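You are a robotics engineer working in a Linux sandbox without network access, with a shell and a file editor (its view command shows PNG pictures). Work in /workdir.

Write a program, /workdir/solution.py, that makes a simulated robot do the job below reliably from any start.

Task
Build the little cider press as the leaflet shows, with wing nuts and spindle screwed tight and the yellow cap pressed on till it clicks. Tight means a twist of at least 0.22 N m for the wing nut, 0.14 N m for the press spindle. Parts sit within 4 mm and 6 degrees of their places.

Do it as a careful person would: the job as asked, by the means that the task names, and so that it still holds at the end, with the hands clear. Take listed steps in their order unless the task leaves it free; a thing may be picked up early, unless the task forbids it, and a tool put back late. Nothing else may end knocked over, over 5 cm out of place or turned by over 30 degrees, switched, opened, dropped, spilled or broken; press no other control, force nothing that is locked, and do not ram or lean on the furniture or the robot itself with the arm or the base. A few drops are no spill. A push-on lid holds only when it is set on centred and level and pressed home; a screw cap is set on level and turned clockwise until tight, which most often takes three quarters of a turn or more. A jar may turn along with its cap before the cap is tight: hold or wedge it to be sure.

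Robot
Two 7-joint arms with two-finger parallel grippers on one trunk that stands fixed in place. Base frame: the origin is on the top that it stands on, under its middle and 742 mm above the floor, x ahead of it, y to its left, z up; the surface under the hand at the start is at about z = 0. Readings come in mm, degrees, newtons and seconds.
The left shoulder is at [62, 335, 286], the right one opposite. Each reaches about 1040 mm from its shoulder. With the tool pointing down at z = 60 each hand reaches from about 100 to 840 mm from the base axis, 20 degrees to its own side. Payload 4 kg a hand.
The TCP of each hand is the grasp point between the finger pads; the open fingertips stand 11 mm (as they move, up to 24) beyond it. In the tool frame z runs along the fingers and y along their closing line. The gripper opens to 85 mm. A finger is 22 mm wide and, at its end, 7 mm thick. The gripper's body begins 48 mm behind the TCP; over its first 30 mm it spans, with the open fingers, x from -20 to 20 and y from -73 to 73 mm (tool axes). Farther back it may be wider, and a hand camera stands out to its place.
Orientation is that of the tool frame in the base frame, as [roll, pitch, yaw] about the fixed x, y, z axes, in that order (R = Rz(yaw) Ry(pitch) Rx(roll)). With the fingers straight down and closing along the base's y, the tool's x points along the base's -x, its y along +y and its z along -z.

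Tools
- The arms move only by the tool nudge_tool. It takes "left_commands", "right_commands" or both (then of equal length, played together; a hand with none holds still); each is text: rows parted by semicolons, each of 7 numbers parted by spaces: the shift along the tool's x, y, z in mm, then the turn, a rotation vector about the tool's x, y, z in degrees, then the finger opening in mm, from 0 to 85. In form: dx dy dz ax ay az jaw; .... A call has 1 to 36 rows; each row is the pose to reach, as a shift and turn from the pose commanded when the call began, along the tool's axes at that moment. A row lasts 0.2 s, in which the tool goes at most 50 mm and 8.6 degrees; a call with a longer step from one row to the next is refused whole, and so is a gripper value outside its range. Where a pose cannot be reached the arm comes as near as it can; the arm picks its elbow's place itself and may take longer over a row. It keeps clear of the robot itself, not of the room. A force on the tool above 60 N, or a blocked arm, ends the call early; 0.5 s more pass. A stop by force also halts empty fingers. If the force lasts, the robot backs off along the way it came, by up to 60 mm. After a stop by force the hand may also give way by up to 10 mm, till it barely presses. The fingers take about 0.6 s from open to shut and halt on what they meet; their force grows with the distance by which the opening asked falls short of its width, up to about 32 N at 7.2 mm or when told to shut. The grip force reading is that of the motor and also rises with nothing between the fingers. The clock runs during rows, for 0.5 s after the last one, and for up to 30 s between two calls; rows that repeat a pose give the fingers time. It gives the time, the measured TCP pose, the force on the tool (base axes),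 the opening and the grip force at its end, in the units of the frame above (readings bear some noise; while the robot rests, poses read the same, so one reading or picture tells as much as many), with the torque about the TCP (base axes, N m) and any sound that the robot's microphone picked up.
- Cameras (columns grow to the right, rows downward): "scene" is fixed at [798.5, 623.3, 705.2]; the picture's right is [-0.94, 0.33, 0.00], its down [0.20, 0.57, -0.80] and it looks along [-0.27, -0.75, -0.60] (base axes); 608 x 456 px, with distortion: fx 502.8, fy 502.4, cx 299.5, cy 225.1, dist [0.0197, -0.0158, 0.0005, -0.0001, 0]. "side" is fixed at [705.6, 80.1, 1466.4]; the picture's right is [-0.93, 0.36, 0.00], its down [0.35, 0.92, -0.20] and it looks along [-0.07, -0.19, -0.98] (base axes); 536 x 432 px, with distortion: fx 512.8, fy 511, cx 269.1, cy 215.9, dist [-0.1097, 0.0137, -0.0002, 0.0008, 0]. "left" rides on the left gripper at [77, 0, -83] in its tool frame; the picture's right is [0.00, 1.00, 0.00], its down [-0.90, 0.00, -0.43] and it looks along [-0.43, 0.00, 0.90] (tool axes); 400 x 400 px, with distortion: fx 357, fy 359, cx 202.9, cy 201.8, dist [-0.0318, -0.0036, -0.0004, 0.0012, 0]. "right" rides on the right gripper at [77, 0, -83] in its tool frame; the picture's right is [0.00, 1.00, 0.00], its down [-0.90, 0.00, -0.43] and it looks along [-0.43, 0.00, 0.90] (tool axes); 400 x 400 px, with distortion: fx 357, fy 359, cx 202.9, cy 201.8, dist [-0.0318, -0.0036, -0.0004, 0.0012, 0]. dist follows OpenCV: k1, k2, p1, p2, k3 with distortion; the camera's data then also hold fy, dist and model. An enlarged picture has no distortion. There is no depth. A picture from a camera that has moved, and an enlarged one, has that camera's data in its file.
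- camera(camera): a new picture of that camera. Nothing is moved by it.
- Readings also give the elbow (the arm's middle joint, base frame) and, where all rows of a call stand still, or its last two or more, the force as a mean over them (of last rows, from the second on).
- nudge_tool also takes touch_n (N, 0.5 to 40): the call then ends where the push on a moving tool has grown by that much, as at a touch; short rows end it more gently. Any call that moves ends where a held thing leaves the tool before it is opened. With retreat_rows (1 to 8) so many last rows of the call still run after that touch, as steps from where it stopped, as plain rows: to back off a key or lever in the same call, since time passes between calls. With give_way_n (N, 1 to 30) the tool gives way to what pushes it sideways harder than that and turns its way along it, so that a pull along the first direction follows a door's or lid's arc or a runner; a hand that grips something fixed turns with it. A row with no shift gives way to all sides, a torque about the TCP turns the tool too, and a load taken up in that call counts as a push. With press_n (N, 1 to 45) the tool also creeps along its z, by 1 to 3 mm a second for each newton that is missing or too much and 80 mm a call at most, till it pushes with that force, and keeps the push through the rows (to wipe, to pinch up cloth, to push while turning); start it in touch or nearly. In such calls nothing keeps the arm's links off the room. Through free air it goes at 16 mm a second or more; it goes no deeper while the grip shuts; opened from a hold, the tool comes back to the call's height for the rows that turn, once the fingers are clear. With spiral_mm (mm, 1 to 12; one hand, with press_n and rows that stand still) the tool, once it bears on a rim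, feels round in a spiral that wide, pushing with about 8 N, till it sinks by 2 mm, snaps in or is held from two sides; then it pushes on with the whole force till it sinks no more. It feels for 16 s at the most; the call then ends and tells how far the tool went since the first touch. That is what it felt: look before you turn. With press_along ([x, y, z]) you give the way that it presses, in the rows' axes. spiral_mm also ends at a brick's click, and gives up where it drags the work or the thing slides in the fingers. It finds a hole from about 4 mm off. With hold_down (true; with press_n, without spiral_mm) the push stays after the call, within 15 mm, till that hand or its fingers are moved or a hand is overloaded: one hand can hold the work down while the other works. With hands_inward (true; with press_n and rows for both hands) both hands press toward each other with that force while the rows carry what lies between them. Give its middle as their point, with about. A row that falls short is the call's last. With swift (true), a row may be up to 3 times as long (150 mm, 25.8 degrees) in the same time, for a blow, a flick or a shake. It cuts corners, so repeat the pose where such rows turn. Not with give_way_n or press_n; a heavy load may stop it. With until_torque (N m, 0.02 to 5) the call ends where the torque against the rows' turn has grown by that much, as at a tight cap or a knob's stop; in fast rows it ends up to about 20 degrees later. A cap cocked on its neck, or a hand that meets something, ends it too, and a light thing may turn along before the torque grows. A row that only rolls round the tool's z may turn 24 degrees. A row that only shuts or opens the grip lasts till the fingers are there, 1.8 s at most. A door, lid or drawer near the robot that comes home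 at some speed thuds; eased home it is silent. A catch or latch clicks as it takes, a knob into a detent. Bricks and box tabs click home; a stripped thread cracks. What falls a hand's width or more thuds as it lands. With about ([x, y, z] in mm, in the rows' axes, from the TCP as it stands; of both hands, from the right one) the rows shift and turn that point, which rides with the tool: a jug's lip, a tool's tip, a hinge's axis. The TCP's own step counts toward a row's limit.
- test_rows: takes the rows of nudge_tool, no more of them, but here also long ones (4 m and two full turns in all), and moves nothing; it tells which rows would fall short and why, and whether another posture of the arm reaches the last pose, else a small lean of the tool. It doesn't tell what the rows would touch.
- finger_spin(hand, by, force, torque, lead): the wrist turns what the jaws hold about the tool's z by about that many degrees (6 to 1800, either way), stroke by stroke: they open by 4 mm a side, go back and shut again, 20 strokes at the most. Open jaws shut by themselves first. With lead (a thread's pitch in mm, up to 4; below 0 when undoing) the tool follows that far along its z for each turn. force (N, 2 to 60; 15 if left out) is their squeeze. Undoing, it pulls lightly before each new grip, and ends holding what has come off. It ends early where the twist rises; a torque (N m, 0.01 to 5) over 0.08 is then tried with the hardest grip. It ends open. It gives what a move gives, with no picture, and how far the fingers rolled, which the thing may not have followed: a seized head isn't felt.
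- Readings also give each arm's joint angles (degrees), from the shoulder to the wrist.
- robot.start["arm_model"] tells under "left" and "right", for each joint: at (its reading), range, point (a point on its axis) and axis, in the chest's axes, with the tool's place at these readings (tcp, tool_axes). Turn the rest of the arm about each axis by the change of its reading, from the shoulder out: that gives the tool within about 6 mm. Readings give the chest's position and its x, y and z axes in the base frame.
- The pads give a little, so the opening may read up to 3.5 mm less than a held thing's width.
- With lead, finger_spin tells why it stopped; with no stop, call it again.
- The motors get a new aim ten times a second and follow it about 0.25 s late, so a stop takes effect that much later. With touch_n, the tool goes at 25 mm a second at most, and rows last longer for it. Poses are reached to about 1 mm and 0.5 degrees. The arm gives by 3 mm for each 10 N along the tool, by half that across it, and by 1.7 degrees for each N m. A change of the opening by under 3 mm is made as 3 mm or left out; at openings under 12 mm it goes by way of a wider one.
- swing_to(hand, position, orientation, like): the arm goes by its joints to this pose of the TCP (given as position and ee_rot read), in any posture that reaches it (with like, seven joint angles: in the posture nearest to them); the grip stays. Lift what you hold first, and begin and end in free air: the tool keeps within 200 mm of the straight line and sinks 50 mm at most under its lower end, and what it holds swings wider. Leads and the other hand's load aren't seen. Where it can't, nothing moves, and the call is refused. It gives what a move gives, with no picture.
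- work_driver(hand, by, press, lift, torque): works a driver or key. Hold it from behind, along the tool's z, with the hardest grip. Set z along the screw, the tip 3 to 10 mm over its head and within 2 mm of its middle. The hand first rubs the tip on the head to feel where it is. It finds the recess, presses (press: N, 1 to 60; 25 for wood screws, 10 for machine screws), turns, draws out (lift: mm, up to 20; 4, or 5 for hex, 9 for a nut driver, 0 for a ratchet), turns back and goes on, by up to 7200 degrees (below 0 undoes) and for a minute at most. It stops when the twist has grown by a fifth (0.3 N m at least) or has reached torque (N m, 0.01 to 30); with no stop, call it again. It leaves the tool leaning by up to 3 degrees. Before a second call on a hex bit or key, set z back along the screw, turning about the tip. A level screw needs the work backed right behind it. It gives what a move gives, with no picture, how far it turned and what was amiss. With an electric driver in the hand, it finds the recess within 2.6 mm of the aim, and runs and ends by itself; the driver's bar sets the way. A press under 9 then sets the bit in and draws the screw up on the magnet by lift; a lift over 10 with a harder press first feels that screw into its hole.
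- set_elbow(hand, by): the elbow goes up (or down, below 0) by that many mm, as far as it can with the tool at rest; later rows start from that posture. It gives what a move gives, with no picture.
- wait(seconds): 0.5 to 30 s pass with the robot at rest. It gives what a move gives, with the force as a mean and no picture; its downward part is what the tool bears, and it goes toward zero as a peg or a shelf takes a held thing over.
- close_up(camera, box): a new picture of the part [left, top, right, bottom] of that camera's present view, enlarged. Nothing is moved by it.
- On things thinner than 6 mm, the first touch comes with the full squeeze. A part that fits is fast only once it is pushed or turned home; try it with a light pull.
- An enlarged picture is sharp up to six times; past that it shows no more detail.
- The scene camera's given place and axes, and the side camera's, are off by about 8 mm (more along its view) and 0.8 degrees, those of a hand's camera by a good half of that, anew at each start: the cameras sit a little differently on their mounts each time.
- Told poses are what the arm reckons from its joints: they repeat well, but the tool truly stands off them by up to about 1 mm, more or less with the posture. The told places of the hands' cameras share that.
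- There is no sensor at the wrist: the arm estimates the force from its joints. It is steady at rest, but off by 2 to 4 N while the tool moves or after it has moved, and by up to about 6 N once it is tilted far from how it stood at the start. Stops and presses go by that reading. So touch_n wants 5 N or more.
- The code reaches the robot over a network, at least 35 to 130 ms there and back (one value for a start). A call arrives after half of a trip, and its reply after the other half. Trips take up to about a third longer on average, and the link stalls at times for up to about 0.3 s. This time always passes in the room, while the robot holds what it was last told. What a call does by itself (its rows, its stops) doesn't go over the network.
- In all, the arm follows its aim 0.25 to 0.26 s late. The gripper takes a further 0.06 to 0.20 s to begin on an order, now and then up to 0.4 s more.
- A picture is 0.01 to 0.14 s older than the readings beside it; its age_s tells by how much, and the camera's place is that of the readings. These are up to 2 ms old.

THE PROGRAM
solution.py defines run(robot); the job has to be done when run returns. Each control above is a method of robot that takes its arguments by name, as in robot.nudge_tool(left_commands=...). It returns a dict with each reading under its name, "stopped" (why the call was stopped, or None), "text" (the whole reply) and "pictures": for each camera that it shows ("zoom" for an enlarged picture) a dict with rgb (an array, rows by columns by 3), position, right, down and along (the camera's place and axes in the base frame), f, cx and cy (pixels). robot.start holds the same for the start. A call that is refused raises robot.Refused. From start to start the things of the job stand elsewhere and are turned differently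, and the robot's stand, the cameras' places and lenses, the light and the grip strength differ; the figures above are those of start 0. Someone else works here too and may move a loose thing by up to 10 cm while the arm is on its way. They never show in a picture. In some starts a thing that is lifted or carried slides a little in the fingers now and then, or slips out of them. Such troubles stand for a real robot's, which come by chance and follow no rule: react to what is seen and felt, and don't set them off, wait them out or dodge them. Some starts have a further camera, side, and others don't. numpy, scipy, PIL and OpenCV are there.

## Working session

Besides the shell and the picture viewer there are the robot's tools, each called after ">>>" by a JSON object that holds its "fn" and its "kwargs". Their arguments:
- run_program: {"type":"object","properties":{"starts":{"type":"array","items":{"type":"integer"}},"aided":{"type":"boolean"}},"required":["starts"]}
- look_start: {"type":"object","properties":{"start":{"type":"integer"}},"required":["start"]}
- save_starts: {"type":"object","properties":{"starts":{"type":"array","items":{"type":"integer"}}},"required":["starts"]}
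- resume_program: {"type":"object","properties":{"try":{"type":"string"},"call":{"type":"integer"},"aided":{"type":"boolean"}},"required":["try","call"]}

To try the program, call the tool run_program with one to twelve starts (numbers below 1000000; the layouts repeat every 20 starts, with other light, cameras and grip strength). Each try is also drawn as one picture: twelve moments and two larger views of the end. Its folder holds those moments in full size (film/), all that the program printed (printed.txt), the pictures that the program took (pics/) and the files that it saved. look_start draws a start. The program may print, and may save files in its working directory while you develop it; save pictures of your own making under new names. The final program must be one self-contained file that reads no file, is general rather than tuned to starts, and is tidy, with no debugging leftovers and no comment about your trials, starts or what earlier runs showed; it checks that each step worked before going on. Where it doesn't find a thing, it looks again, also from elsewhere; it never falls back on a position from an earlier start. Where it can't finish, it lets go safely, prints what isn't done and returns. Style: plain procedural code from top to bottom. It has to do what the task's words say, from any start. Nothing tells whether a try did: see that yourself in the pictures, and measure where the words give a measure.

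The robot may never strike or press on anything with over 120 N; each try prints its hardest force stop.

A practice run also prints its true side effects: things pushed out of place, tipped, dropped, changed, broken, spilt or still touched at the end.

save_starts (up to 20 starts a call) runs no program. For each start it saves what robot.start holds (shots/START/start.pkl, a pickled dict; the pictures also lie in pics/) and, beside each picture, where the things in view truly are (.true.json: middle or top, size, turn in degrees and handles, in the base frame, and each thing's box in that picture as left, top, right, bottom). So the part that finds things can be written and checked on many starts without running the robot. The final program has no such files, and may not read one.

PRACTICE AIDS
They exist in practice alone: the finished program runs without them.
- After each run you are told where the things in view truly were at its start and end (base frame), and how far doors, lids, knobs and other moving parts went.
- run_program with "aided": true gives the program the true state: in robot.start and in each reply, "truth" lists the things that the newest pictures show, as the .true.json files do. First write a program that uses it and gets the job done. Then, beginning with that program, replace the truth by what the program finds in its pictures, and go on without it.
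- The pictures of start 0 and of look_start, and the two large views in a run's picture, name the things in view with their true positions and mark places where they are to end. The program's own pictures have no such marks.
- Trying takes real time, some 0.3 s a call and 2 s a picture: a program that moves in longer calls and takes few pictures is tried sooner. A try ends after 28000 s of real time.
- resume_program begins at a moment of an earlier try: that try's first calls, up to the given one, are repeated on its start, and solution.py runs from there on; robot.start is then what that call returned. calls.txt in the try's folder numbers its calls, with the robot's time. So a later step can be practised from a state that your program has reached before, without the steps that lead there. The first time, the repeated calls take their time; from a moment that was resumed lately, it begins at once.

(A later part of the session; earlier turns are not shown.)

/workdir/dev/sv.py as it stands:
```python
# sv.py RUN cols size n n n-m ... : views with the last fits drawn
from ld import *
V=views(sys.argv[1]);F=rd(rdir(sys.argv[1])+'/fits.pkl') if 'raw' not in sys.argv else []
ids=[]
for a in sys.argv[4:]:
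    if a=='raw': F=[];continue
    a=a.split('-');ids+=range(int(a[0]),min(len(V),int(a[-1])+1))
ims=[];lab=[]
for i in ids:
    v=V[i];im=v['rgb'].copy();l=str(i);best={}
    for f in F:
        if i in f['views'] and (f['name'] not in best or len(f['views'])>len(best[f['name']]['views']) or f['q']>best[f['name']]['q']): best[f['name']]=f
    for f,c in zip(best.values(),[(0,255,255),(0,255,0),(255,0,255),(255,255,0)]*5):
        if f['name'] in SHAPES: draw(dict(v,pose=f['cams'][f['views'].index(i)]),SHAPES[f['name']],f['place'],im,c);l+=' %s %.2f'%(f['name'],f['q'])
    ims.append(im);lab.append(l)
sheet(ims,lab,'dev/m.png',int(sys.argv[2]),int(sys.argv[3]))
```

View /workdir/runs/029_start47/film.png

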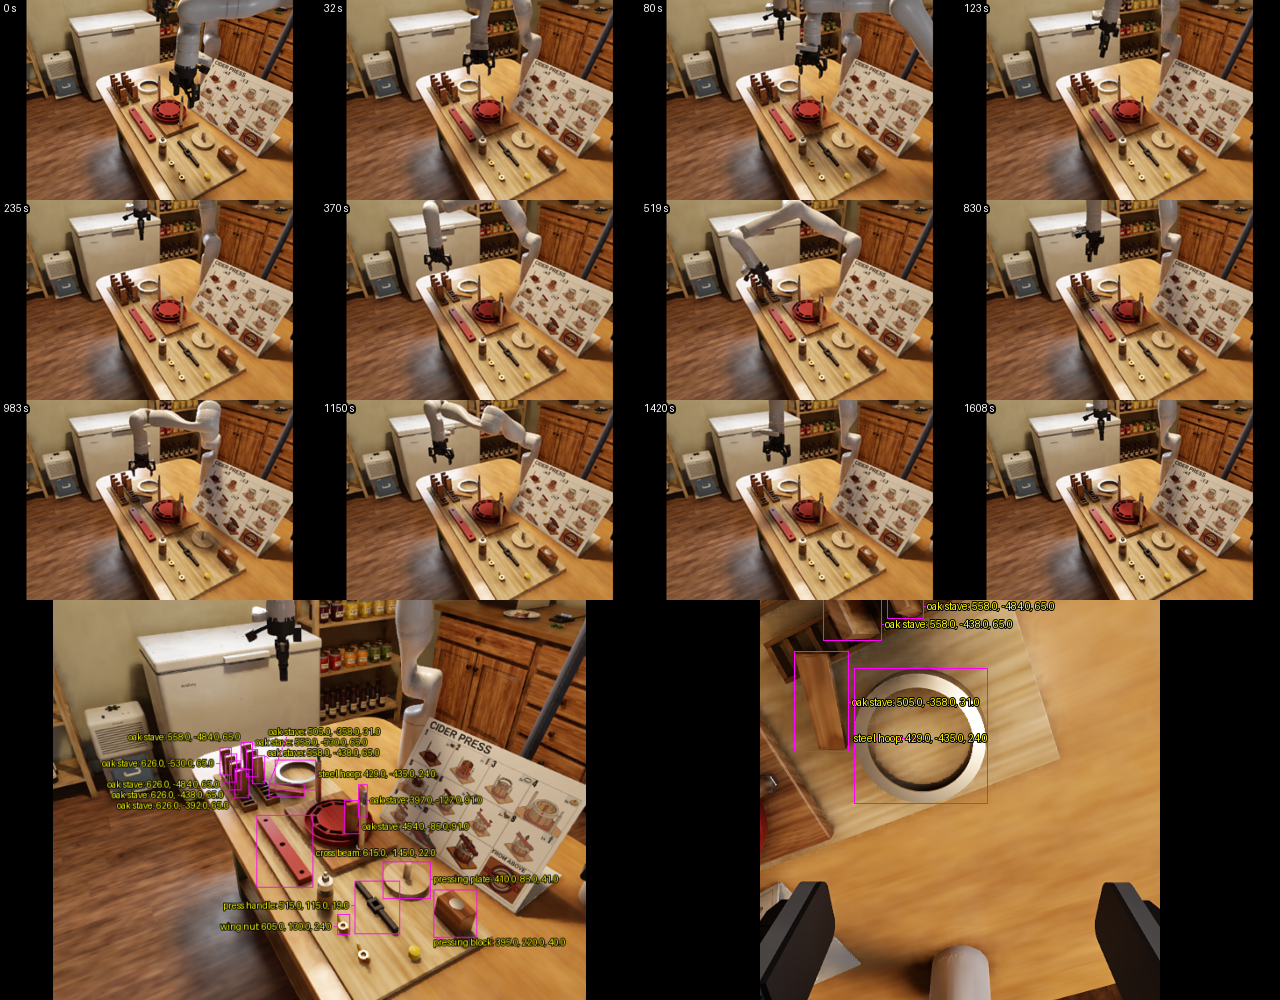

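```bash
cd /workdir; awk '$1>=590' runs/029_start42/log.txt | grep -v "swing" | cut -c1-230 | head -90
```

```text
 590 1021.6 inspect left nut [554.5 255.3  12.   91.2   0.   -0. ] d [ 0.2  0.3  0.  -0.   0.   0.4] v[115] q0.86 0.86 0.05 0.86 0.86 0.47 0.34 0.30 0.28 
 593 1028.5 FORCED DROP nut 10 [-207.  160.  136.] None
 593 1028.5 ## Trying again: forced drop nut.
 593 1028.5 ===== nut real 2103
 605 1046.9 spot nut v[116, 117, 118, 119]  cpu 5
 605 1046.9 spot nut v[116, 117, 118, 119] 0.61[-261, 193, 21, 90] cpu 7
 614 1073.0 pin_down nut ([-261, 192, 22, 90], array([596.5, 177.4,  22.1,   2.9,  -1.1,  90.3])) v[120, 121, 122] best 0.78 raw 0.78 cpu 7
 614 1073.0 search nut [-207.  160.  136.] True missing 0 cpu 19
 614 1073.0 plan nut 12 goals right w43/60 grip [  0.1  17.   18.7  90.   56.  180. ] tool [597.2 158.6  39.   93.6 -34.3 178.7] joints [-11.7, 13.9, 14.8, 85.5, -3.6, 80.9, 4.5] 
 618 1093.9   send travel<fetch right 4 [600.  128.9  97.7  93.8 -34.4 178.4] e [ 8.4  2.4 -9.7 -0.2  0.1 -0.1] F [-0.5 -1.1 16.8] T [-0.26  0.43 -0.1 ] w 61.2   [11.9, 61.2, -35.6, 65.8, 0.0, 41.9, 66.8]
 620 1095.9   send travel<fetch right 1 [600.9 128.7  95.9  93.1 -34.2 179.1] e [ 7.2  3.3 -8.4  0.1 -0.1  0.4] F [ 0.6 -1.2 27.9] T [-0.5   0.94 -0.11] w 62.8   [12.1, 61.5, -35.4, 65.2, -0.1, 42.5, 66.4]
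 621 1097.2 ## Trying again: the right hand did not get to [598. 127.  85.].
 621 1097.2 ===== nut real 2208
 622 1102.9   send travel<park right 21 [ 455.6 -408.6  276.6   -6.3   -5.5  180. ] e [-7.9  3.7 25.   0.1  0.8 -0.3] F [ 0.5 -1.8  2.5] T [0.3  0.08 0.12] w 85.2   [-3.5, 10.9, 10.0, 100.5, -2.9, 63.3, 8.2]
 636 1123.7 spot nut v[123, 124, 125, 126]  cpu 4
 636 1123.7 spot nut v[123, 124, 125, 126] 0.59[-262, 197, 19, 89] cpu 7
 645 1149.0 pin_down nut ([-261, 196, 22, 91], array([ 600.7,  177.7,   22.2, -177.1,  -23. ,  -91. ])) v[127, 128, 129] best 0.75 raw 0.75 cpu 7
 645 1149.0 search nut [-261.  192.   22.] True missing 0 cpu 19
 645 1149.0 plan nut 12 goals None 
 645 1149.0 plan nut 720 goals left w42/58 grip [   5.   -13.2   17.1    0.    90.  -111. ] tool [ 602.   160.5   36.    92.6   -0.9 -178. ] joints [25.1, 44.4, 12.3, 71.8, -3.4, 67.0, -112.2] 
 648 1159.3 inspect left nut [ 600.6  178.1   22.  -176.9  -22.7  -90.9] d [ 0.1  0.1 -0.4  0.2 -0.2  0.2] v[130] q0.76 0.76 0.23 
 652 1163.4 inspect left nut [ 600.7  178.    21.8 -177.1  -22.4  -90.6] d [-0.2  0.3  0.1  0.2  0.2  0.3] v[131] q0.80 0.80 0.08 
 653 1165.4   send set_jaw<fetch left 2 [ 609.7  161.6   41.3   93.2   -0.7 -179.8] e [ 0.4  7.6 -5.5 -1.5 -0.1 -0.4] F [6.5 0.6 1.4] T [-0.08 -0.35 -0.05] w 18.8   [21.1, 51.8, 7.2, 76.8, -6.4, 52.3, -105.7]
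 654 1167.4   send set_jaw<let_go left 2 [ 610.   161.7   41.4   93.2   -0.7 -179.8] e [ 0.5  7.9 -5.6 -1.5 -0.1 -0.4] F [-0.7  0.1 -2.1] T [-0.05 -0.1  -0.11] w 57.5   [21.1, 51.8, 7.3, 76.8, -6.5, 52.2, -105.7]
 655 1168.4 ## Trying again: the nut was not gripped.
 655 1168.4 ===== nut real 2328
 667 1185.0 spot nut v[132, 133, 134, 135]  cpu 4
 667 1185.0 spot nut v[132, 133, 134, 135] 0.22[-223, 171, 21, 90] cpu 6
 676 1210.7 pin_down nut None v[136, 137, 138] best 0.00 raw 0.12 cpu 7
 676 1210.7 search nut [-261.  196.   22.] False missing 1 cpu 18
 688 1233.8 spot nut v[139, 140, 141, 142]  cpu 4
 688 1233.8 spot nut v[139, 140, 141, 142] 0.24[-229, 163, 17, 95] 0.23[-150, 18, 23, 90] cpu 7
 698 1261.3 pin_down nut None v[143, 144, 145] best 0.00 raw 0.12 cpu 7
 708 1284.0 pin_down nut None v[146, 147, 148] best 0.00 raw 0.11 cpu 7
 708 1284.0 search nut [-200.  150.    0.] False missing 1 cpu 26
 720 1309.0 spot nut v[149, 150, 151, 152]  cpu 4
 720 1309.0 spot nut v[149, 150, 151, 152]  cpu 6
 720 1309.0 search nut [-400.  150.    0.] False missing 1 cpu 10
 732 1336.3 spot nut v[153, 154, 155, 156]  cpu 5
 732 1336.3 spot nut v[153, 154, 155, 156] 0.23[-124, 46, 37, 87] cpu 7
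 743 1366.1 pin_down nut None v[157, 158, 159] best 0.00 raw 0.16 cpu 7
 743 1366.1 search nut [-200.  -20.    0.] False missing 1 cpu 20
 755 1391.4 spot nut v[160, 161, 162, 163]  cpu 4
 755 1391.4 spot nut v[160, 161, 162, 163] 0.31[-280, -158, 39, 86] cpu 6
 764 1415.8 pin_down nut None v[164, 165, 166] best 0.00 raw 0.08 cpu 7
 764 1415.8 search nut [-400.  -20.    0.] False missing 1 cpu 17
 777 1445.2 spot nut v[167, 168, 169, 170]  cpu 5
 777 1445.2 spot nut v[167, 168, 169, 170]  cpu 8
 777 1445.2 search nut [  0. 150.   0.] False missing 1 cpu 13
 789 1474.6 spot nut v[171, 172, 173, 174]  cpu 5
 789 1474.6 spot nut v[171, 172, 173, 174]  cpu 8
 789 1474.6 spot nut v[171, 172, 173, 174] 0.52[-108, 1, 209, 2] 0.28[-133, -29, 216, 90] cpu 13
 798 1515.7 pin_down nut None v[175, 176, 177] best 0.21 raw 0.78 cpu 8
 807 1537.4 pin_down nut None v[178, 179, 180] best -0.00 raw 0.09 cpu 8
 807 1537.4 search nut [  0. -20.   0.] False missing 1 cpu 43
 820 1568.9 spot nut v[181, 182, 183, 184]  cpu 4
 820 1568.9 spot nut v[181, 182, 183, 184]  cpu 7
 820 1568.9 search nut [-200. -200.    0.] False missing 1 cpu 11
 832 1597.7 spot nut v[185, 186, 187, 188]  cpu 4
 832 1597.7 spot nut v[185, 186, 187, 188]  cpu 6
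 832 1597.7 search nut [-400. -200.    0.] False missing 1 cpu 10
 846 1632.1 spot nut v[189, 190, 191, 192]  cpu 4
 846 1632.1 spot nut v[189, 190, 191, 192]  cpu 6
 846 1632.1 search nut [200. 150.   0.] False missing 1 cpu 11
 858 1661.4 spot nut v[193, 194, 195, 196]  cpu 5
 858 1661.4 spot nut v[193, 194, 195, 196]  cpu 7
 858 1661.4 search nut [   0. -200.    0.] False missing 1 cpu 12
 870 1691.2 spot nut v[197, 198, 199, 200]  cpu 4
 870 1691.2 spot nut v[197, 198, 199, 200]  cpu 7
 870 1691.2 search nut [200. -20.   0.] False missing 1 cpu 11
 885 1729.0 spot nut v[201, 202, 203, 204]  cpu 4
 885 1729.0 spot nut v[201, 202, 203, 204]  cpu 6
 885 1729.0 search nut [ 200. -200.    0.] False missing 1 cpu 11
 897 1758.4 spot nut v[205, 206, 207, 208]  cpu 4
 897 1758.4 spot nut v[205, 206, 207, 208]  cpu 6
 897 1758.4 search nut [400. 150.   0.] False missing 1 cpu 10
 909 1785.3 spot nut v[209, 210, 211, 212]  cpu 4
 909 1785.3 spot nut v[209, 210, 211, 212]  cpu 6
 909 1785.3 search nut [400. -20.   0.] False missing 1 cpu 10
 921 1811.7 spot nut v[213, 214, 215, 216]  cpu 4
 921 1811.7 spot nut v[213, 214, 215, 216]  cpu 5
 921 1811.7 search nut [ 400. -200.    0.] False missing 1 cpu 9
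 921 1811.7 ## Stopped: the nut could not be mounted.
 923 1826.8 ## Not done: wing nuts, spindle, handle, cap.
 923 1826.8 end real 3240
```

```bash
cd /workdir; awk '$1>=722' runs/029_start44/log.txt | grep -v "swing" | cut -c1-230 | head -50
```

```text
 724 1237.5 FORCED DROP spindle 18 [  0.   0. 253.] None
 724 1237.5 ## Trying again: forced drop spindle.
 724 1237.5 ===== spindle real 2692
 736 1256.3 spot spindle v[129, 130, 131, 132]  cpu 5
 736 1256.3 spot spindle v[129, 130, 131, 132]  cpu 17
 736 1256.3 spot spindle v[129, 130, 131, 132] 0.25[108, 15, 210, 30] cpu 42
 745 1300.6 pin_down spindle None v[133, 134, 135] best 0.00 raw 0.17 cpu 4
 745 1300.6 search spindle [  0.   0. 253.] False missing 1 cpu 68
 757 1320.1 spot spindle v[136, 137, 138, 139]  cpu 5
 757 1320.1 spot spindle v[136, 137, 138, 139]  cpu 17
 757 1320.1 spot spindle v[136, 137, 138, 139] 0.43[-105, 12, 232, 165] 0.31[110, -2, 226, 158] cpu 39
 766 1363.9 pin_down spindle None v[140, 141, 142] best -0.00 raw 0.10 cpu 4
 775 1382.6 pin_down spindle None v[143, 144, 145] best 0.00 raw 0.11 cpu 3
 775 1382.6 search spindle [  0. -20.   0.] False missing 1 cpu 69
 789 1411.3 spot spindle v[146, 147, 148, 149]  cpu 5
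 789 1411.3 spot spindle v[146, 147, 148, 149] 0.22[191, 145, 53, 59] cpu 18
 798 1448.4 pin_down spindle None v[150, 151, 152] best 0.20 raw 0.20 cpu 4
 798 1448.4 spot spindle v[146, 147, 148, 149] 0.23[-34, 33, 214, 165] cpu 38
 807 1493.4 pin_down spindle None v[153, 154, 155] best -0.00 raw 0.08 cpu 4
 807 1493.4 search spindle [  0. 150.   0.] False missing 1 cpu 68
 821 1523.1 spot spindle v[156, 157, 158, 159]  cpu 4
 821 1523.1 spot spindle v[156, 157, 158, 159]  cpu 15
 821 1523.1 search spindle [   0. -200.    0.] False missing 1 cpu 20
 834 1564.3 spot spindle v[160, 161, 162, 163]  cpu 5
 834 1564.3 spot spindle v[160, 161, 162, 163] 0.23[191, 155, 56, 119] cpu 17
 843 1600.2 pin_down spindle None v[164, 165, 166] best 0.00 raw 0.09 cpu 3
 843 1600.2 search spindle [200. -20.   0.] False missing 1 cpu 25
 856 1624.7 spot spindle v[167, 168, 169, 170]  cpu 4
 856 1624.7 spot spindle v[167, 168, 169, 170]  cpu 16
 856 1624.7 search spindle [-200.  -20.    0.] False missing 1 cpu 21
 871 1672.4 spot spindle v[171, 172, 173, 174]  cpu 4
 871 1672.4 spot spindle v[171, 172, 173, 174]  cpu 18
 871 1672.4 search spindle [200. 150.   0.] False missing 1 cpu 22
 885 1719.3 spot spindle v[175, 176, 177, 178]  cpu 5
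 885 1719.3 spot spindle v[175, 176, 177, 178]  cpu 18
 885 1719.3 search spindle [-200.  150.    0.] False missing 1 cpu 23
 897 1760.6 spot spindle v[179, 180, 181, 182]  cpu 4
 897 1760.6 spot spindle v[179, 180, 181, 182]  cpu 16
 897 1760.6 search spindle [ 200. -200.    0.] False missing 1 cpu 20
 909 1798.8 spot spindle v[183, 184, 185, 186]  cpu 4
 909 1798.8 spot spindle v[183, 184, 185, 186]  cpu 16
 909 1798.8 search spindle [-200. -200.    0.] False missing 1 cpu 20
 926 1848.8 spot spindle v[187, 188, 189, 190]  cpu 4
 926 1848.8 spot spindle v[187, 188, 189, 190] 0.25[386, 135, 53, 61] cpu 16
 935 1885.0 pin_down spindle None v[191, 192, 193] best 0.23 raw 0.23 cpu 3
 935 1885.0 search spindle [400. -20.   0.] False missing 1 cpu 24
 948 1910.3 spot spindle v[194, 195, 196, 197]  cpu 4
 948 1910.3 spot spindle v[194, 195, 196, 197]  cpu 17
 948 1910.3 search spindle [-400.  -20.    0.] False missing 1 cpu 22
 963 1958.0 spot spindle v[198, 199, 200, 201]  cpu 4
```

```bash
cd /workdir; timeout 200 python3 dev/sv.py 29_42 4 330 120 121 127 128 130 131 132 133 134 135 172 173 && cp dev/m.png dev/m1.png; timeout 200 python3 dev/sv.py 29_44 4 330 raw 129-132 136-139 146-149 && cp dev/m.png dev/m2.png
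```

```text
(no output)
```

View /workdir/dev/m1.png

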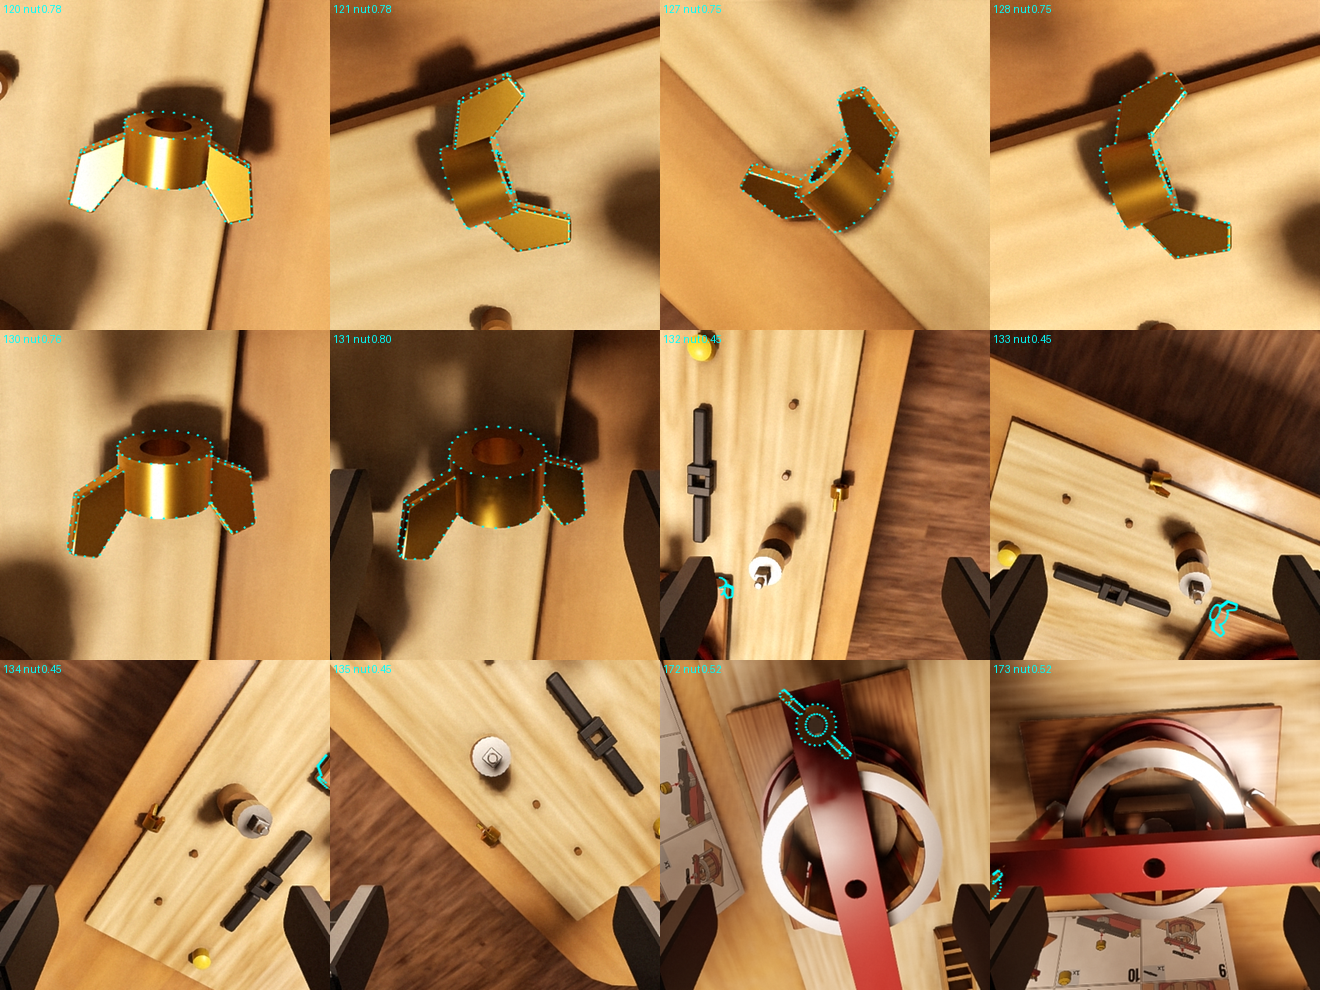

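View /workdir/dev/m2.png

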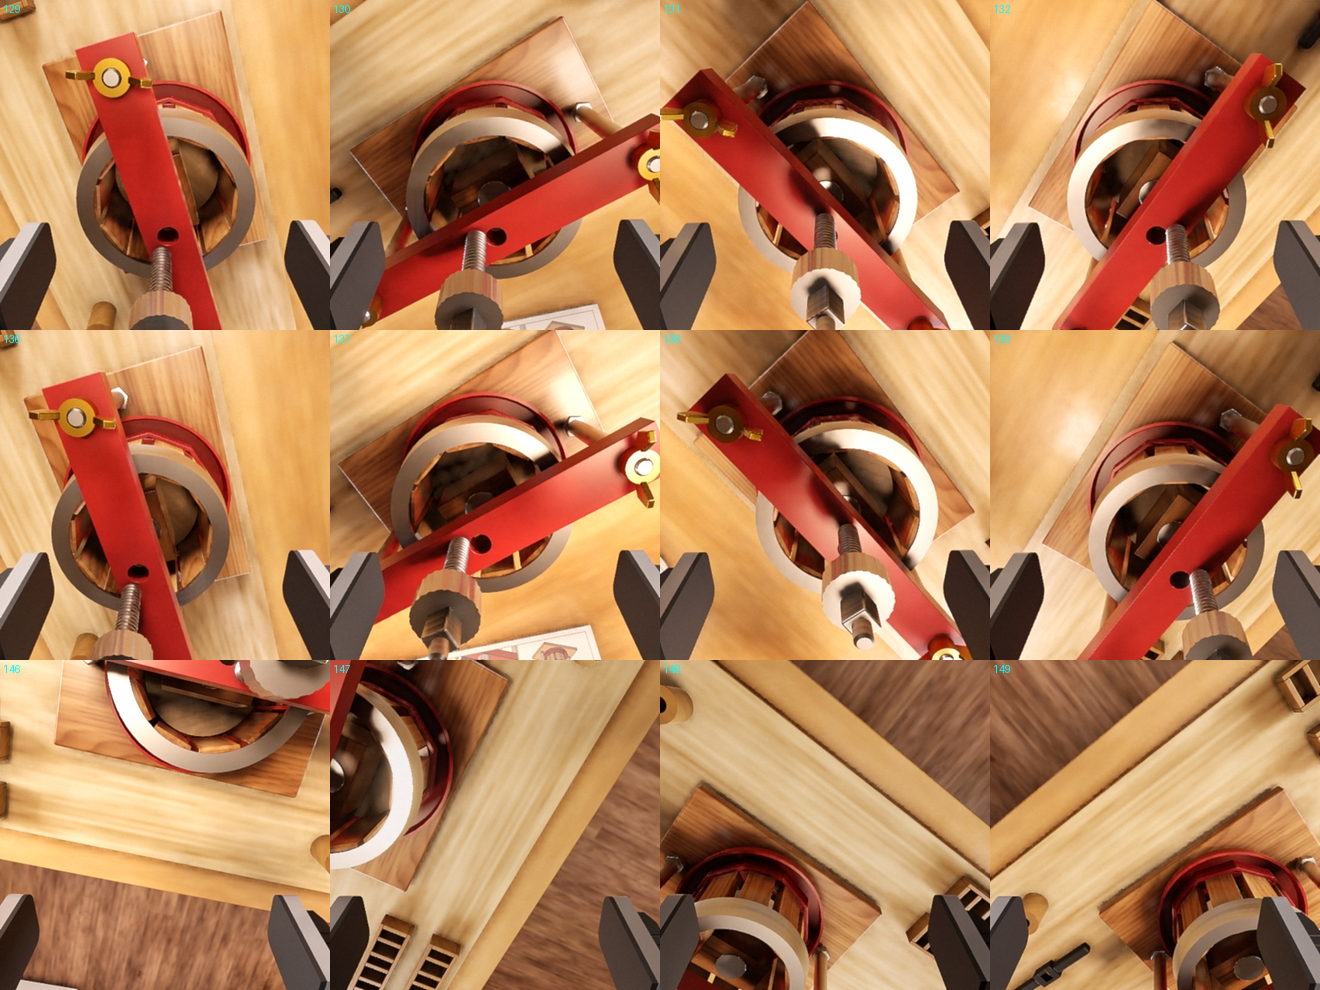

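```bash
cd /workdir; awk '$1>=393 && $1<=480' runs/029_start50/log.txt | grep -v "swing" | cut -c1-230 | head -40; echo; awk '$1>=493 && $1<=860' runs/029_start51/log.txt | grep -v "swing" | cut -c1-230 | head -100
```

```text
 395  657.1 FORCED DROP plate 18 [-26. -36. 248.] None
 395  657.1 ## Trying again: forced drop plate.
 395  657.1 ===== plate real 1234
 407  675.2 spot plate v[93, 94, 95, 96]  cpu 4
 407  675.2 spot plate v[93, 94, 95, 96] 0.63[-146, -125, 24, 138] cpu 12
 416  705.6 pin_down plate ([-146, -125, 26, 139], array([ 321.1,   16.8,   48.1,  122.7,   40.6, -176.6])) v[97, 98, 99] best 0.61 raw 0.61 
 416  705.6 search plate [-26. -37. 248.] True missing 0 cpu 18
 416  705.6 plan plate 12 goals None 
 416  705.6 plan plate 2017 goals None cpu 20
 420  744.6   send feel<drag left 12 [339.1 -18.5 102.8 -89.8   0.3 180. ] e [-0.3 -1.3 -5.7 -0.  -0.3 -0.2] F [1.  1.8 3.2] T [-0.37  0.32 -0.16] w 0.0 stopped in row 12 (left hand): touch  
 421  749.4   send drag<fetch left 21 [ 358.8   16.    99.7  -89.8    0.  -179.9] e [-0.1 -1.   3.1  0.1 -0.  -0.2] F [ 0.9 -1.1  4.4] T [-0.06  0.06  0.12] w 0.0   [39.4, 32.6, -9.9, 105.7, 8.1, 42.3, 36.0]
 422  750.4   send lift<drag left 2 [ 358.    16.2  144.4  -89.8    0.1 -179.8] e [-0.3 -0.2  3.4  0.2 -0.1 -0.2] F [1.5 1.6 2.1] T [-0.26  0.34  0.07] w 0.0   [38.7, 28.2, -11.0, 102.9, 7.0, 49.5, 36.8]
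 423  751.7 drag plate True trail [357.76  15.85  80.95] 
 423  751.7 ## Trying again: the plate lies where the fingers cannot get at it.
 423  751.7 ===== plate real 1420
 435  770.2 spot plate v[100, 101, 102, 103]  cpu 4
 435  770.2 spot plate v[100, 101, 102, 103] 0.65[-157, -125, 23, 139] cpu 12
 444  800.0 pin_down plate ([-157, -125, 26, 139], array([320.4,  27.9,  47.9, 117.1,  41.3, 179. ])) v[104, 105, 106] best 0.63 raw 0.63 
 444  800.0 search plate [-161.  -97.   81.] True missing 0 cpu 18
 444  800.0 plan plate 12 goals None 
 444  800.0 plan plate 2017 goals None cpu 20
 446  833.1   send feel<drag left 12 [338.4  -7.4 102.8 -89.7  -0.3 179.9] e [ 0.6 -0.6 -5.5 -0.1  0.3 -0.3] F [2.  2.1 4.1] T [-0.39  0.35 -0.14] w 0.0 stopped in row 12 (left hand): touch  
 447  837.9   send drag<fetch left 21 [372.9  12.8  94.6 -89.7  -0.3 179.9] e [ 0.4 -0.4  8.2 -0.1  0.3 -0.3] F [0.  1.7 3.1] T [-0.23  0.3   0.11] w 0.0   [28.4, 36.5, -24.8, 103.4, 20.4, 44.5, 26.1]
 448  838.8   send lift<drag left 2 [372.5  13.4 140.2 -89.8  -0.1 179.9] e [-0.2 -0.   7.6 -0.1  0.1 -0.2] F [0.5 1.  2. ] T [-0.3   0.15 -0.08] w 0.0   [27.0, 32.2, -27.0, 100.5, 17.9, 51.6, 28.2]
 449  840.1 drag plate True trail [372.48  13.23  81.15] 
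 449  840.1 ## Trying again: the plate lies where the fingers cannot get at it.
 449  840.1 ===== plate real 1579
 461  858.1 spot plate v[107, 108, 109, 110]  cpu 4
 461  858.1 spot plate v[107, 108, 109, 110] 0.68[-158, -125, 23, 138] cpu 12
 470  888.0 pin_down plate ([-158, -125, 26, 138], array([ 319.8,   29.5,   47.9,  123. ,   41.9, -178. ])) v[111, 112, 113] best 0.63 raw 0.63 
 470  888.0 search plate [-159.  -82.   81.] True missing 0 cpu 18
 470  888.0 plan plate 12 goals None 
 470  888.0 plan plate 2017 goals None cpu 21
 472  921.0   send feel<drag left 12 [ 339.    -4.2  102.9  -90.1    0.1 -179.9] e [ 0.2  0.1 -5.1  0.1 -0.1  0.1] F [1.6 1.3 3.5] T [-0.42  0.38  0.05] w 0.0 stopped in row 12 (left hand): touch  
 473  925.8   send drag<fetch left 21 [ 373.4   16.    93.4  -90.1    0.1 -179.9] e [-0.   0.4  9.5  0.1 -0.1  0.1] F [ 0.4 -0.1  3. ] T [-0.05  0.17 -0.02] w 0.0   [20.9, 39.7, -36.8, 103.3, 31.3, 47.7, 16.9]
 474  926.8   send lift<drag left 2 [ 373.6   16.   139.4  -90.1    0.  -179.8] e [-0.   0.2  8.5  0.2  0.   0.1] F [1.1 1.1 0.7] T [-0.17  0.32  0.01] w 0.0   [18.9, 35.5, -39.8, 100.5, 27.5, 54.1, 20.1]
 475  928.1 drag plate True trail [373.76  15.97  81.66] 
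 475  928.1 ## Trying again: the plate lies where the fingers cannot get at it.
 475  928.1 ===== plate real 1750

 495  861.4 FORCED DROP plate 14 [-99. -20. 251.] thud
 495  861.4 ## Trying again: forced drop plate.
 495  861.4 ===== plate real 1635
 507  879.7 spot plate v[118, 119, 120, 121]  cpu 4
 507  879.7 spot plate v[118, 119, 120, 121] 0.27[-183, -140, 32, 174] cpu 11
 516  909.1 pin_down plate None v[122, 123, 124] best -0.00 raw 0.11 
 516  909.1 spot plate v[118, 119, 120, 121] 0.57[-1, -1, 122, 174] 0.46[6, 2, 143, 148] cpu 22
 525  948.4 pin_down plate ([2, -1, 127, 171], array([ 425.1,   70.7,  155.6,  179.1,    8.8, -179.2])) v[125, 126, 127] best 0.53 raw 0.53 
 525  948.4 search plate [-99. -20. 251.] True missing 0 cpu 42
 525  948.4 plan plate 12 goals None 
 525  948.4 plan plate 1872 goals None cpu 44
 528  990.4   send drag<fetch left 20 [451.9  30.8 136.7   0.1  -0.2 179.9] e [-0.1 -2.4 42.5 -0.1  0.2 -0.1] F [0.1 5.4 1.4] T [0.17 0.04 0.06] w 0.0   [32.4, 35.0, -7.7, 91.5, 5.6, 53.6, -42.1]
 529  991.4   send lift<drag left 2 [ 451.5   27.8  181.7    0.    -0.1 -180. ] e [-0.5  0.6 42.5  0.   0.1 -0. ] F [-0.2  1.  -1.1] T [ 0.03 -0.04 -0.08] w 0.0   [32.5, 31.9, -8.0, 87.5, 4.9, 60.9, -41.7]
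 530  992.7 drag plate True trail [452.05  28.39 163.03] 
 530  992.7 ## Trying again: the plate lies where the fingers cannot get at it.
 530  992.7 ===== plate real 1890
 542 1010.7 spot plate v[128, 129, 130, 131]  cpu 4
 542 1010.7 spot plate v[128, 129, 130, 131]  cpu 12
 542 1010.7 spot plate v[128, 129, 130, 131] 0.48[2, 0, 123, 174] 0.37[-10, -18, 103, 154] cpu 22
 551 1054.7 pin_down plate ([1, -1, 126, 173], array([425.6,  70.6, 154.5, 126. ,   3.9, 173.7])) v[132, 133, 134] best 0.49 raw 0.49 
 551 1054.7 search plate [ 15.  45. 163.] True missing 0 cpu 41
 551 1054.7 plan plate 12 goals None 
 551 1054.7 plan plate 1872 goals None cpu 46
 554 1096.7   send drag<fetch left 20 [511.8  75.  169.8  -0.1   0.3 180. ] e [-0.2  0.4  6.9  0.  -0.3  0.1] F [-3.   1.2  5.8] T [-0.04 -0.2  -0.05] w 0.0   [24.9, 35.8, -7.2, 82.8, 4.6, 62.0, -32.8]
 555 1097.7   send lift<drag left 2 [512.1  75.4 212.3  -0.1   0.1 180. ] e [ 0.1 -0.   9.4  0.  -0.1  0.1] F [1.5 2.8 0.3] T [-0.28  0.15  0.  ] w 0.0   [24.9, 33.2, -7.3, 79.0, 4.2, 68.2, -32.4]
 556 1099.0 drag plate True trail [512.02  75.4  160.59] 
 556 1099.0 ## Trying again: the plate lies where the fingers cannot get at it.
 556 1099.0 ===== plate real 2110
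 568 1117.4 spot plate v[135, 136, 137, 138]  cpu 4
 568 1117.4 spot plate v[135, 136, 137, 138]  cpu 13
 568 1117.4 spot plate v[135, 136, 137, 138] 0.48[12, -2, 105, 164] 0.40[-9, 4, 114, 176] cpu 22
 577 1161.1 pin_down plate None v[139, 140, 141] best 0.33 raw 0.33 
 586 1177.0 pin_down plate None v[142, 143, 144] best 0.39 raw 0.39 
 586 1177.0 search plate [-60.  54. 161.] False missing 1 cpu 44
 598 1195.2 spot plate v[145, 146, 147, 148]  cpu 4
 598 1195.2 spot plate v[145, 146, 147, 148]  cpu 12
 598 1195.2 spot plate v[145, 146, 147, 148] 0.49[0, -2, 121, 175] 0.40[13, -12, 99, 158] cpu 23
 607 1239.0 pin_down plate ([0, 0, 125, 172], array([ 427.1,   71.8,  153.7, -179.1,    8.2, -179.4])) v[149, 150, 151] best 0.47 raw 0.47 
 607 1239.0 search plate [  0. -20.   0.] True missing 0 cpu 41
 607 1239.0 plan plate 12 goals None 
 607 1239.0 plan plate 1872 goals None cpu 43
 611 1283.6   send drag<fetch left 20 [508.   86.8 169.9  -0.3   0.2 179.8] e [-0.6  1.4  6.7 -0.2 -0.2  0.3] F [-2.2 -0.9  6.5] T [-0.04  0.    0.09] w 0.0   [22.2, 34.8, -9.8, 85.0, 6.1, 60.8, -32.9]
 612 1284.6   send lift<drag left 2 [508.1  88.1 212.6  -0.3   0.1 180. ] e [-0.5  0.1  9.   0.  -0.1  0.3] F [-0.7  1.6 -0.5] T [ 0.01 -0.29 -0.2 ] w 0.0   [22.2, 32.0, -9.9, 81.2, 5.6, 67.3, -32.5]
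 613 1285.9 drag plate True trail [508.55  88.21 160.45] 
 613 1285.9 ## Trying again: the plate lies where the fingers cannot get at it.
 613 1285.9 ===== plate real 2498
 625 1304.2 spot plate v[152, 153, 154, 155]  cpu 4
 625 1304.2 spot plate v[152, 153, 154, 155]  cpu 11
 625 1304.2 spot plate v[152, 153, 154, 155] 0.45[10, -2, 106, 166] 0.40[-4, -1, 135, 159] cpu 20
 634 1348.0 pin_down plate None v[156, 157, 158] best 0.30 raw 0.30 
 643 1364.1 pin_down plate ([-3, -1, 127, 170], array([ 427.3,   74.3,  155.9,  178.2,    9.8, -179.5])) v[159, 160, 161] best 0.52 raw 0.52 
 643 1364.1 search plate [-67.  42. 160.] True missing 0 cpu 41
 643 1364.1 plan plate 12 goals None 
 643 1364.1 plan plate 1872 goals None cpu 43
 647 1408.7   send drag<fetch left 20 [ 454.4   33.9  142.5   -0.2    0.  -179.9] e [-0.4 -0.5 37.8  0.1  0.   0.2] F [1.7 3.8 3.4] T [-0.2   0.21  0.16] w 0.0   [33.7, 34.5, -4.8, 90.9, 3.3, 54.9, -39.4]
 648 1409.6   send lift<drag left 2 [454.1  33.6 187.4  -0.2   0.  180. ] e [-0.7 -0.2 37.9  0.   0.   0.2] F [-0.1  2.6  0.2] T [-0.31 -0.06 -0.01] w 0.0   [33.6, 31.2, -5.0, 87.3, 2.9, 61.6, -39.1]
 649 1410.9 drag plate True trail [454.84  33.4  164.21] 
 649 1410.9 ## Trying again: the plate lies where the fingers cannot get at it.
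 649 1410.9 ===== plate real 2733
 661 1429.0 spot plate v[162, 163, 164, 165]  cpu 4
 661 1429.0 spot plate v[162, 163, 164, 165]  cpu 13
 661 1429.0 spot plate v[162, 163, 164, 165] 0.51[0, 0, 123, 173] 0.40[-9, -17, 102, 156] cpu 24
 670 1473.0 pin_down plate ([-1, -1, 125, 172], array([427.1,  72.3, 153.6, 128.7,   4.7, 174. ])) v[166, 167, 168] best 0.47 raw 0.47 
 670 1473.0 search plate [ 10.  43. 164.] True missing 0 cpu 44
 670 1473.0 plan plate 12 goals None 
 670 1473.0 plan plate 1872 goals None cpu 44
 673 1515.0   send drag<fetch left 20 [ 453.9   35.3  137.8    0.2    0.2 -179.9] e [ 0.1  0.3 38.2  0.1 -0.2 -0.2] F [-0.5  2.   0.5] T [-0.13 -0.15 -0.01] w 0.0   [32.9, 34.9, -5.8, 91.3, 4.0, 54.3, -40.2]
 674 1516.0   send lift<drag left 2 [453.8  35.8 182.9  -0.4   0.  179.9] e [-0.  -0.2 38.1 -0.1 -0.   0.4] F [ 1.2  1.1 -1.7] T [-0.02  0.16 -0.07] w 0.0   [32.6, 31.3, -6.2, 88.1, 3.6, 60.7, -39.3]
 675 1517.3 drag plate True trail [453.8   35.63 159.86] 
 675 1517.3 ## Trying again: the plate lies where the fingers cannot get at it.
 675 1517.3 ===== plate real 2977
 687 1535.3 spot plate v[169, 170, 171, 172]  cpu 4
 687 1535.3 spot plate v[169, 170, 171, 172]  cpu 11
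 687 1535.3 spot plate v[169, 170, 171, 172] 0.51[0, 2, 124, 173] 0.40[-8, -18, 101, 154] cpu 20
 696 1579.1 pin_down plate ([-2, 0, 128, 171], array([429.2,  76. , 156.4,  77.3,   5.8, 172.7])) v[173, 174, 175] best 0.50 raw 0.50 
 696 1579.1 search plate [  9.  41. 160.] True missing 0 cpu 38
 696 1579.1 plan plate 12 goals None 
 696 1579.1 plan plate 1872 goals None cpu 42
 699 1620.9   send drag<fetch left 20 [486.   57.  167.7  -0.3   1.1 179.8] e [-7.5  2.3 12.5 -0.2 -1.1  0.3] F [-13.5   0.    5.2] T [-0.07  0.09 -0.11] w 0.0   [27.8, 34.7, -7.0, 85.2, 3.7, 61.1, -35.1]
 700 1621.9   send lift<drag left 2 [492.7  59.5 211.5   0.1   0.4 179.9] e [-0.8 -0.2 13.7 -0.1 -0.4 -0.1] F [1.2 1.3 0.4] T [0.05 0.21 0.08] w 0.0   [27.6, 32.2, -6.8, 80.9, 3.6, 67.4, -34.9]
 701 1623.2 drag plate True trail [493.47  59.32 164.06] 
 701 1623.2 ## Trying again: the plate lies where the fingers cannot get at it.
 701 1623.2 ===== plate real 3177
 713 1641.3 spot plate v[176, 177, 178, 179]  cpu 4
 713 1641.3 spot plate v[176, 177, 178, 179]  cpu 12
 713 1641.3 spot plate v[176, 177, 178, 179]  cpu 20
 713 1641.3 search plate [-36.  52. 164.] False missing 1 cpu 36
 725 1687.5 spot plate v[180, 181, 182, 183]  cpu 4
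 725 1687.5 spot plate v[180, 181, 182, 183]  cpu 11
 725 1687.5 spot plate v[180, 181, 182, 183] 0.25[12, -2, 104, 166] cpu 20
 734 1731.5 pin_down plate None v[184, 185, 186] best 0.17 raw 0.17 
 734 1731.5 search plate [  0. -20.   0.] False missing 1 cpu 38
 749 1761.8 spot plate v[187, 188, 189, 190]  cpu 4
 749 1761.8 spot plate v[187, 188, 189, 190]  cpu 12
 749 1761.8 search plate [  0. 150.   0.] False missing 1 cpu 16
 763 1802.3 spot plate v[191, 192, 193, 194] 0.35[-203, -162, 41, 0] cpu 4
 772 1820.5 pin_down plate ([-201, -159, 38, 8], array([458.9, 329.5,   8.9, -51.9,   8.2,   0.6])) v[195, 196, 197] best 0.83 raw 0.83 
 772 1820.5 search plate [-200.  -20.    0.] True missing 0 cpu 6
 772 1820.5 plan plate 12 goals left w16/44 grip [ -2.7   0.2  61.7  -4.4  -8.  180. ] tool [462.3 324.4  70.3 -56.3   0.2 180. ] joints [-34.8, 31.2, -46.8, 104.4, 20.0, 56.6, 96.3] 
 775 1827.5 inspect left plate [459.2 328.8   8.3 -51.8   8.1   0.7] d [ 0.8 -0.2 -0.5  0.  -0.1  0.1] v[198] q0.99 0.99 0.15 
```

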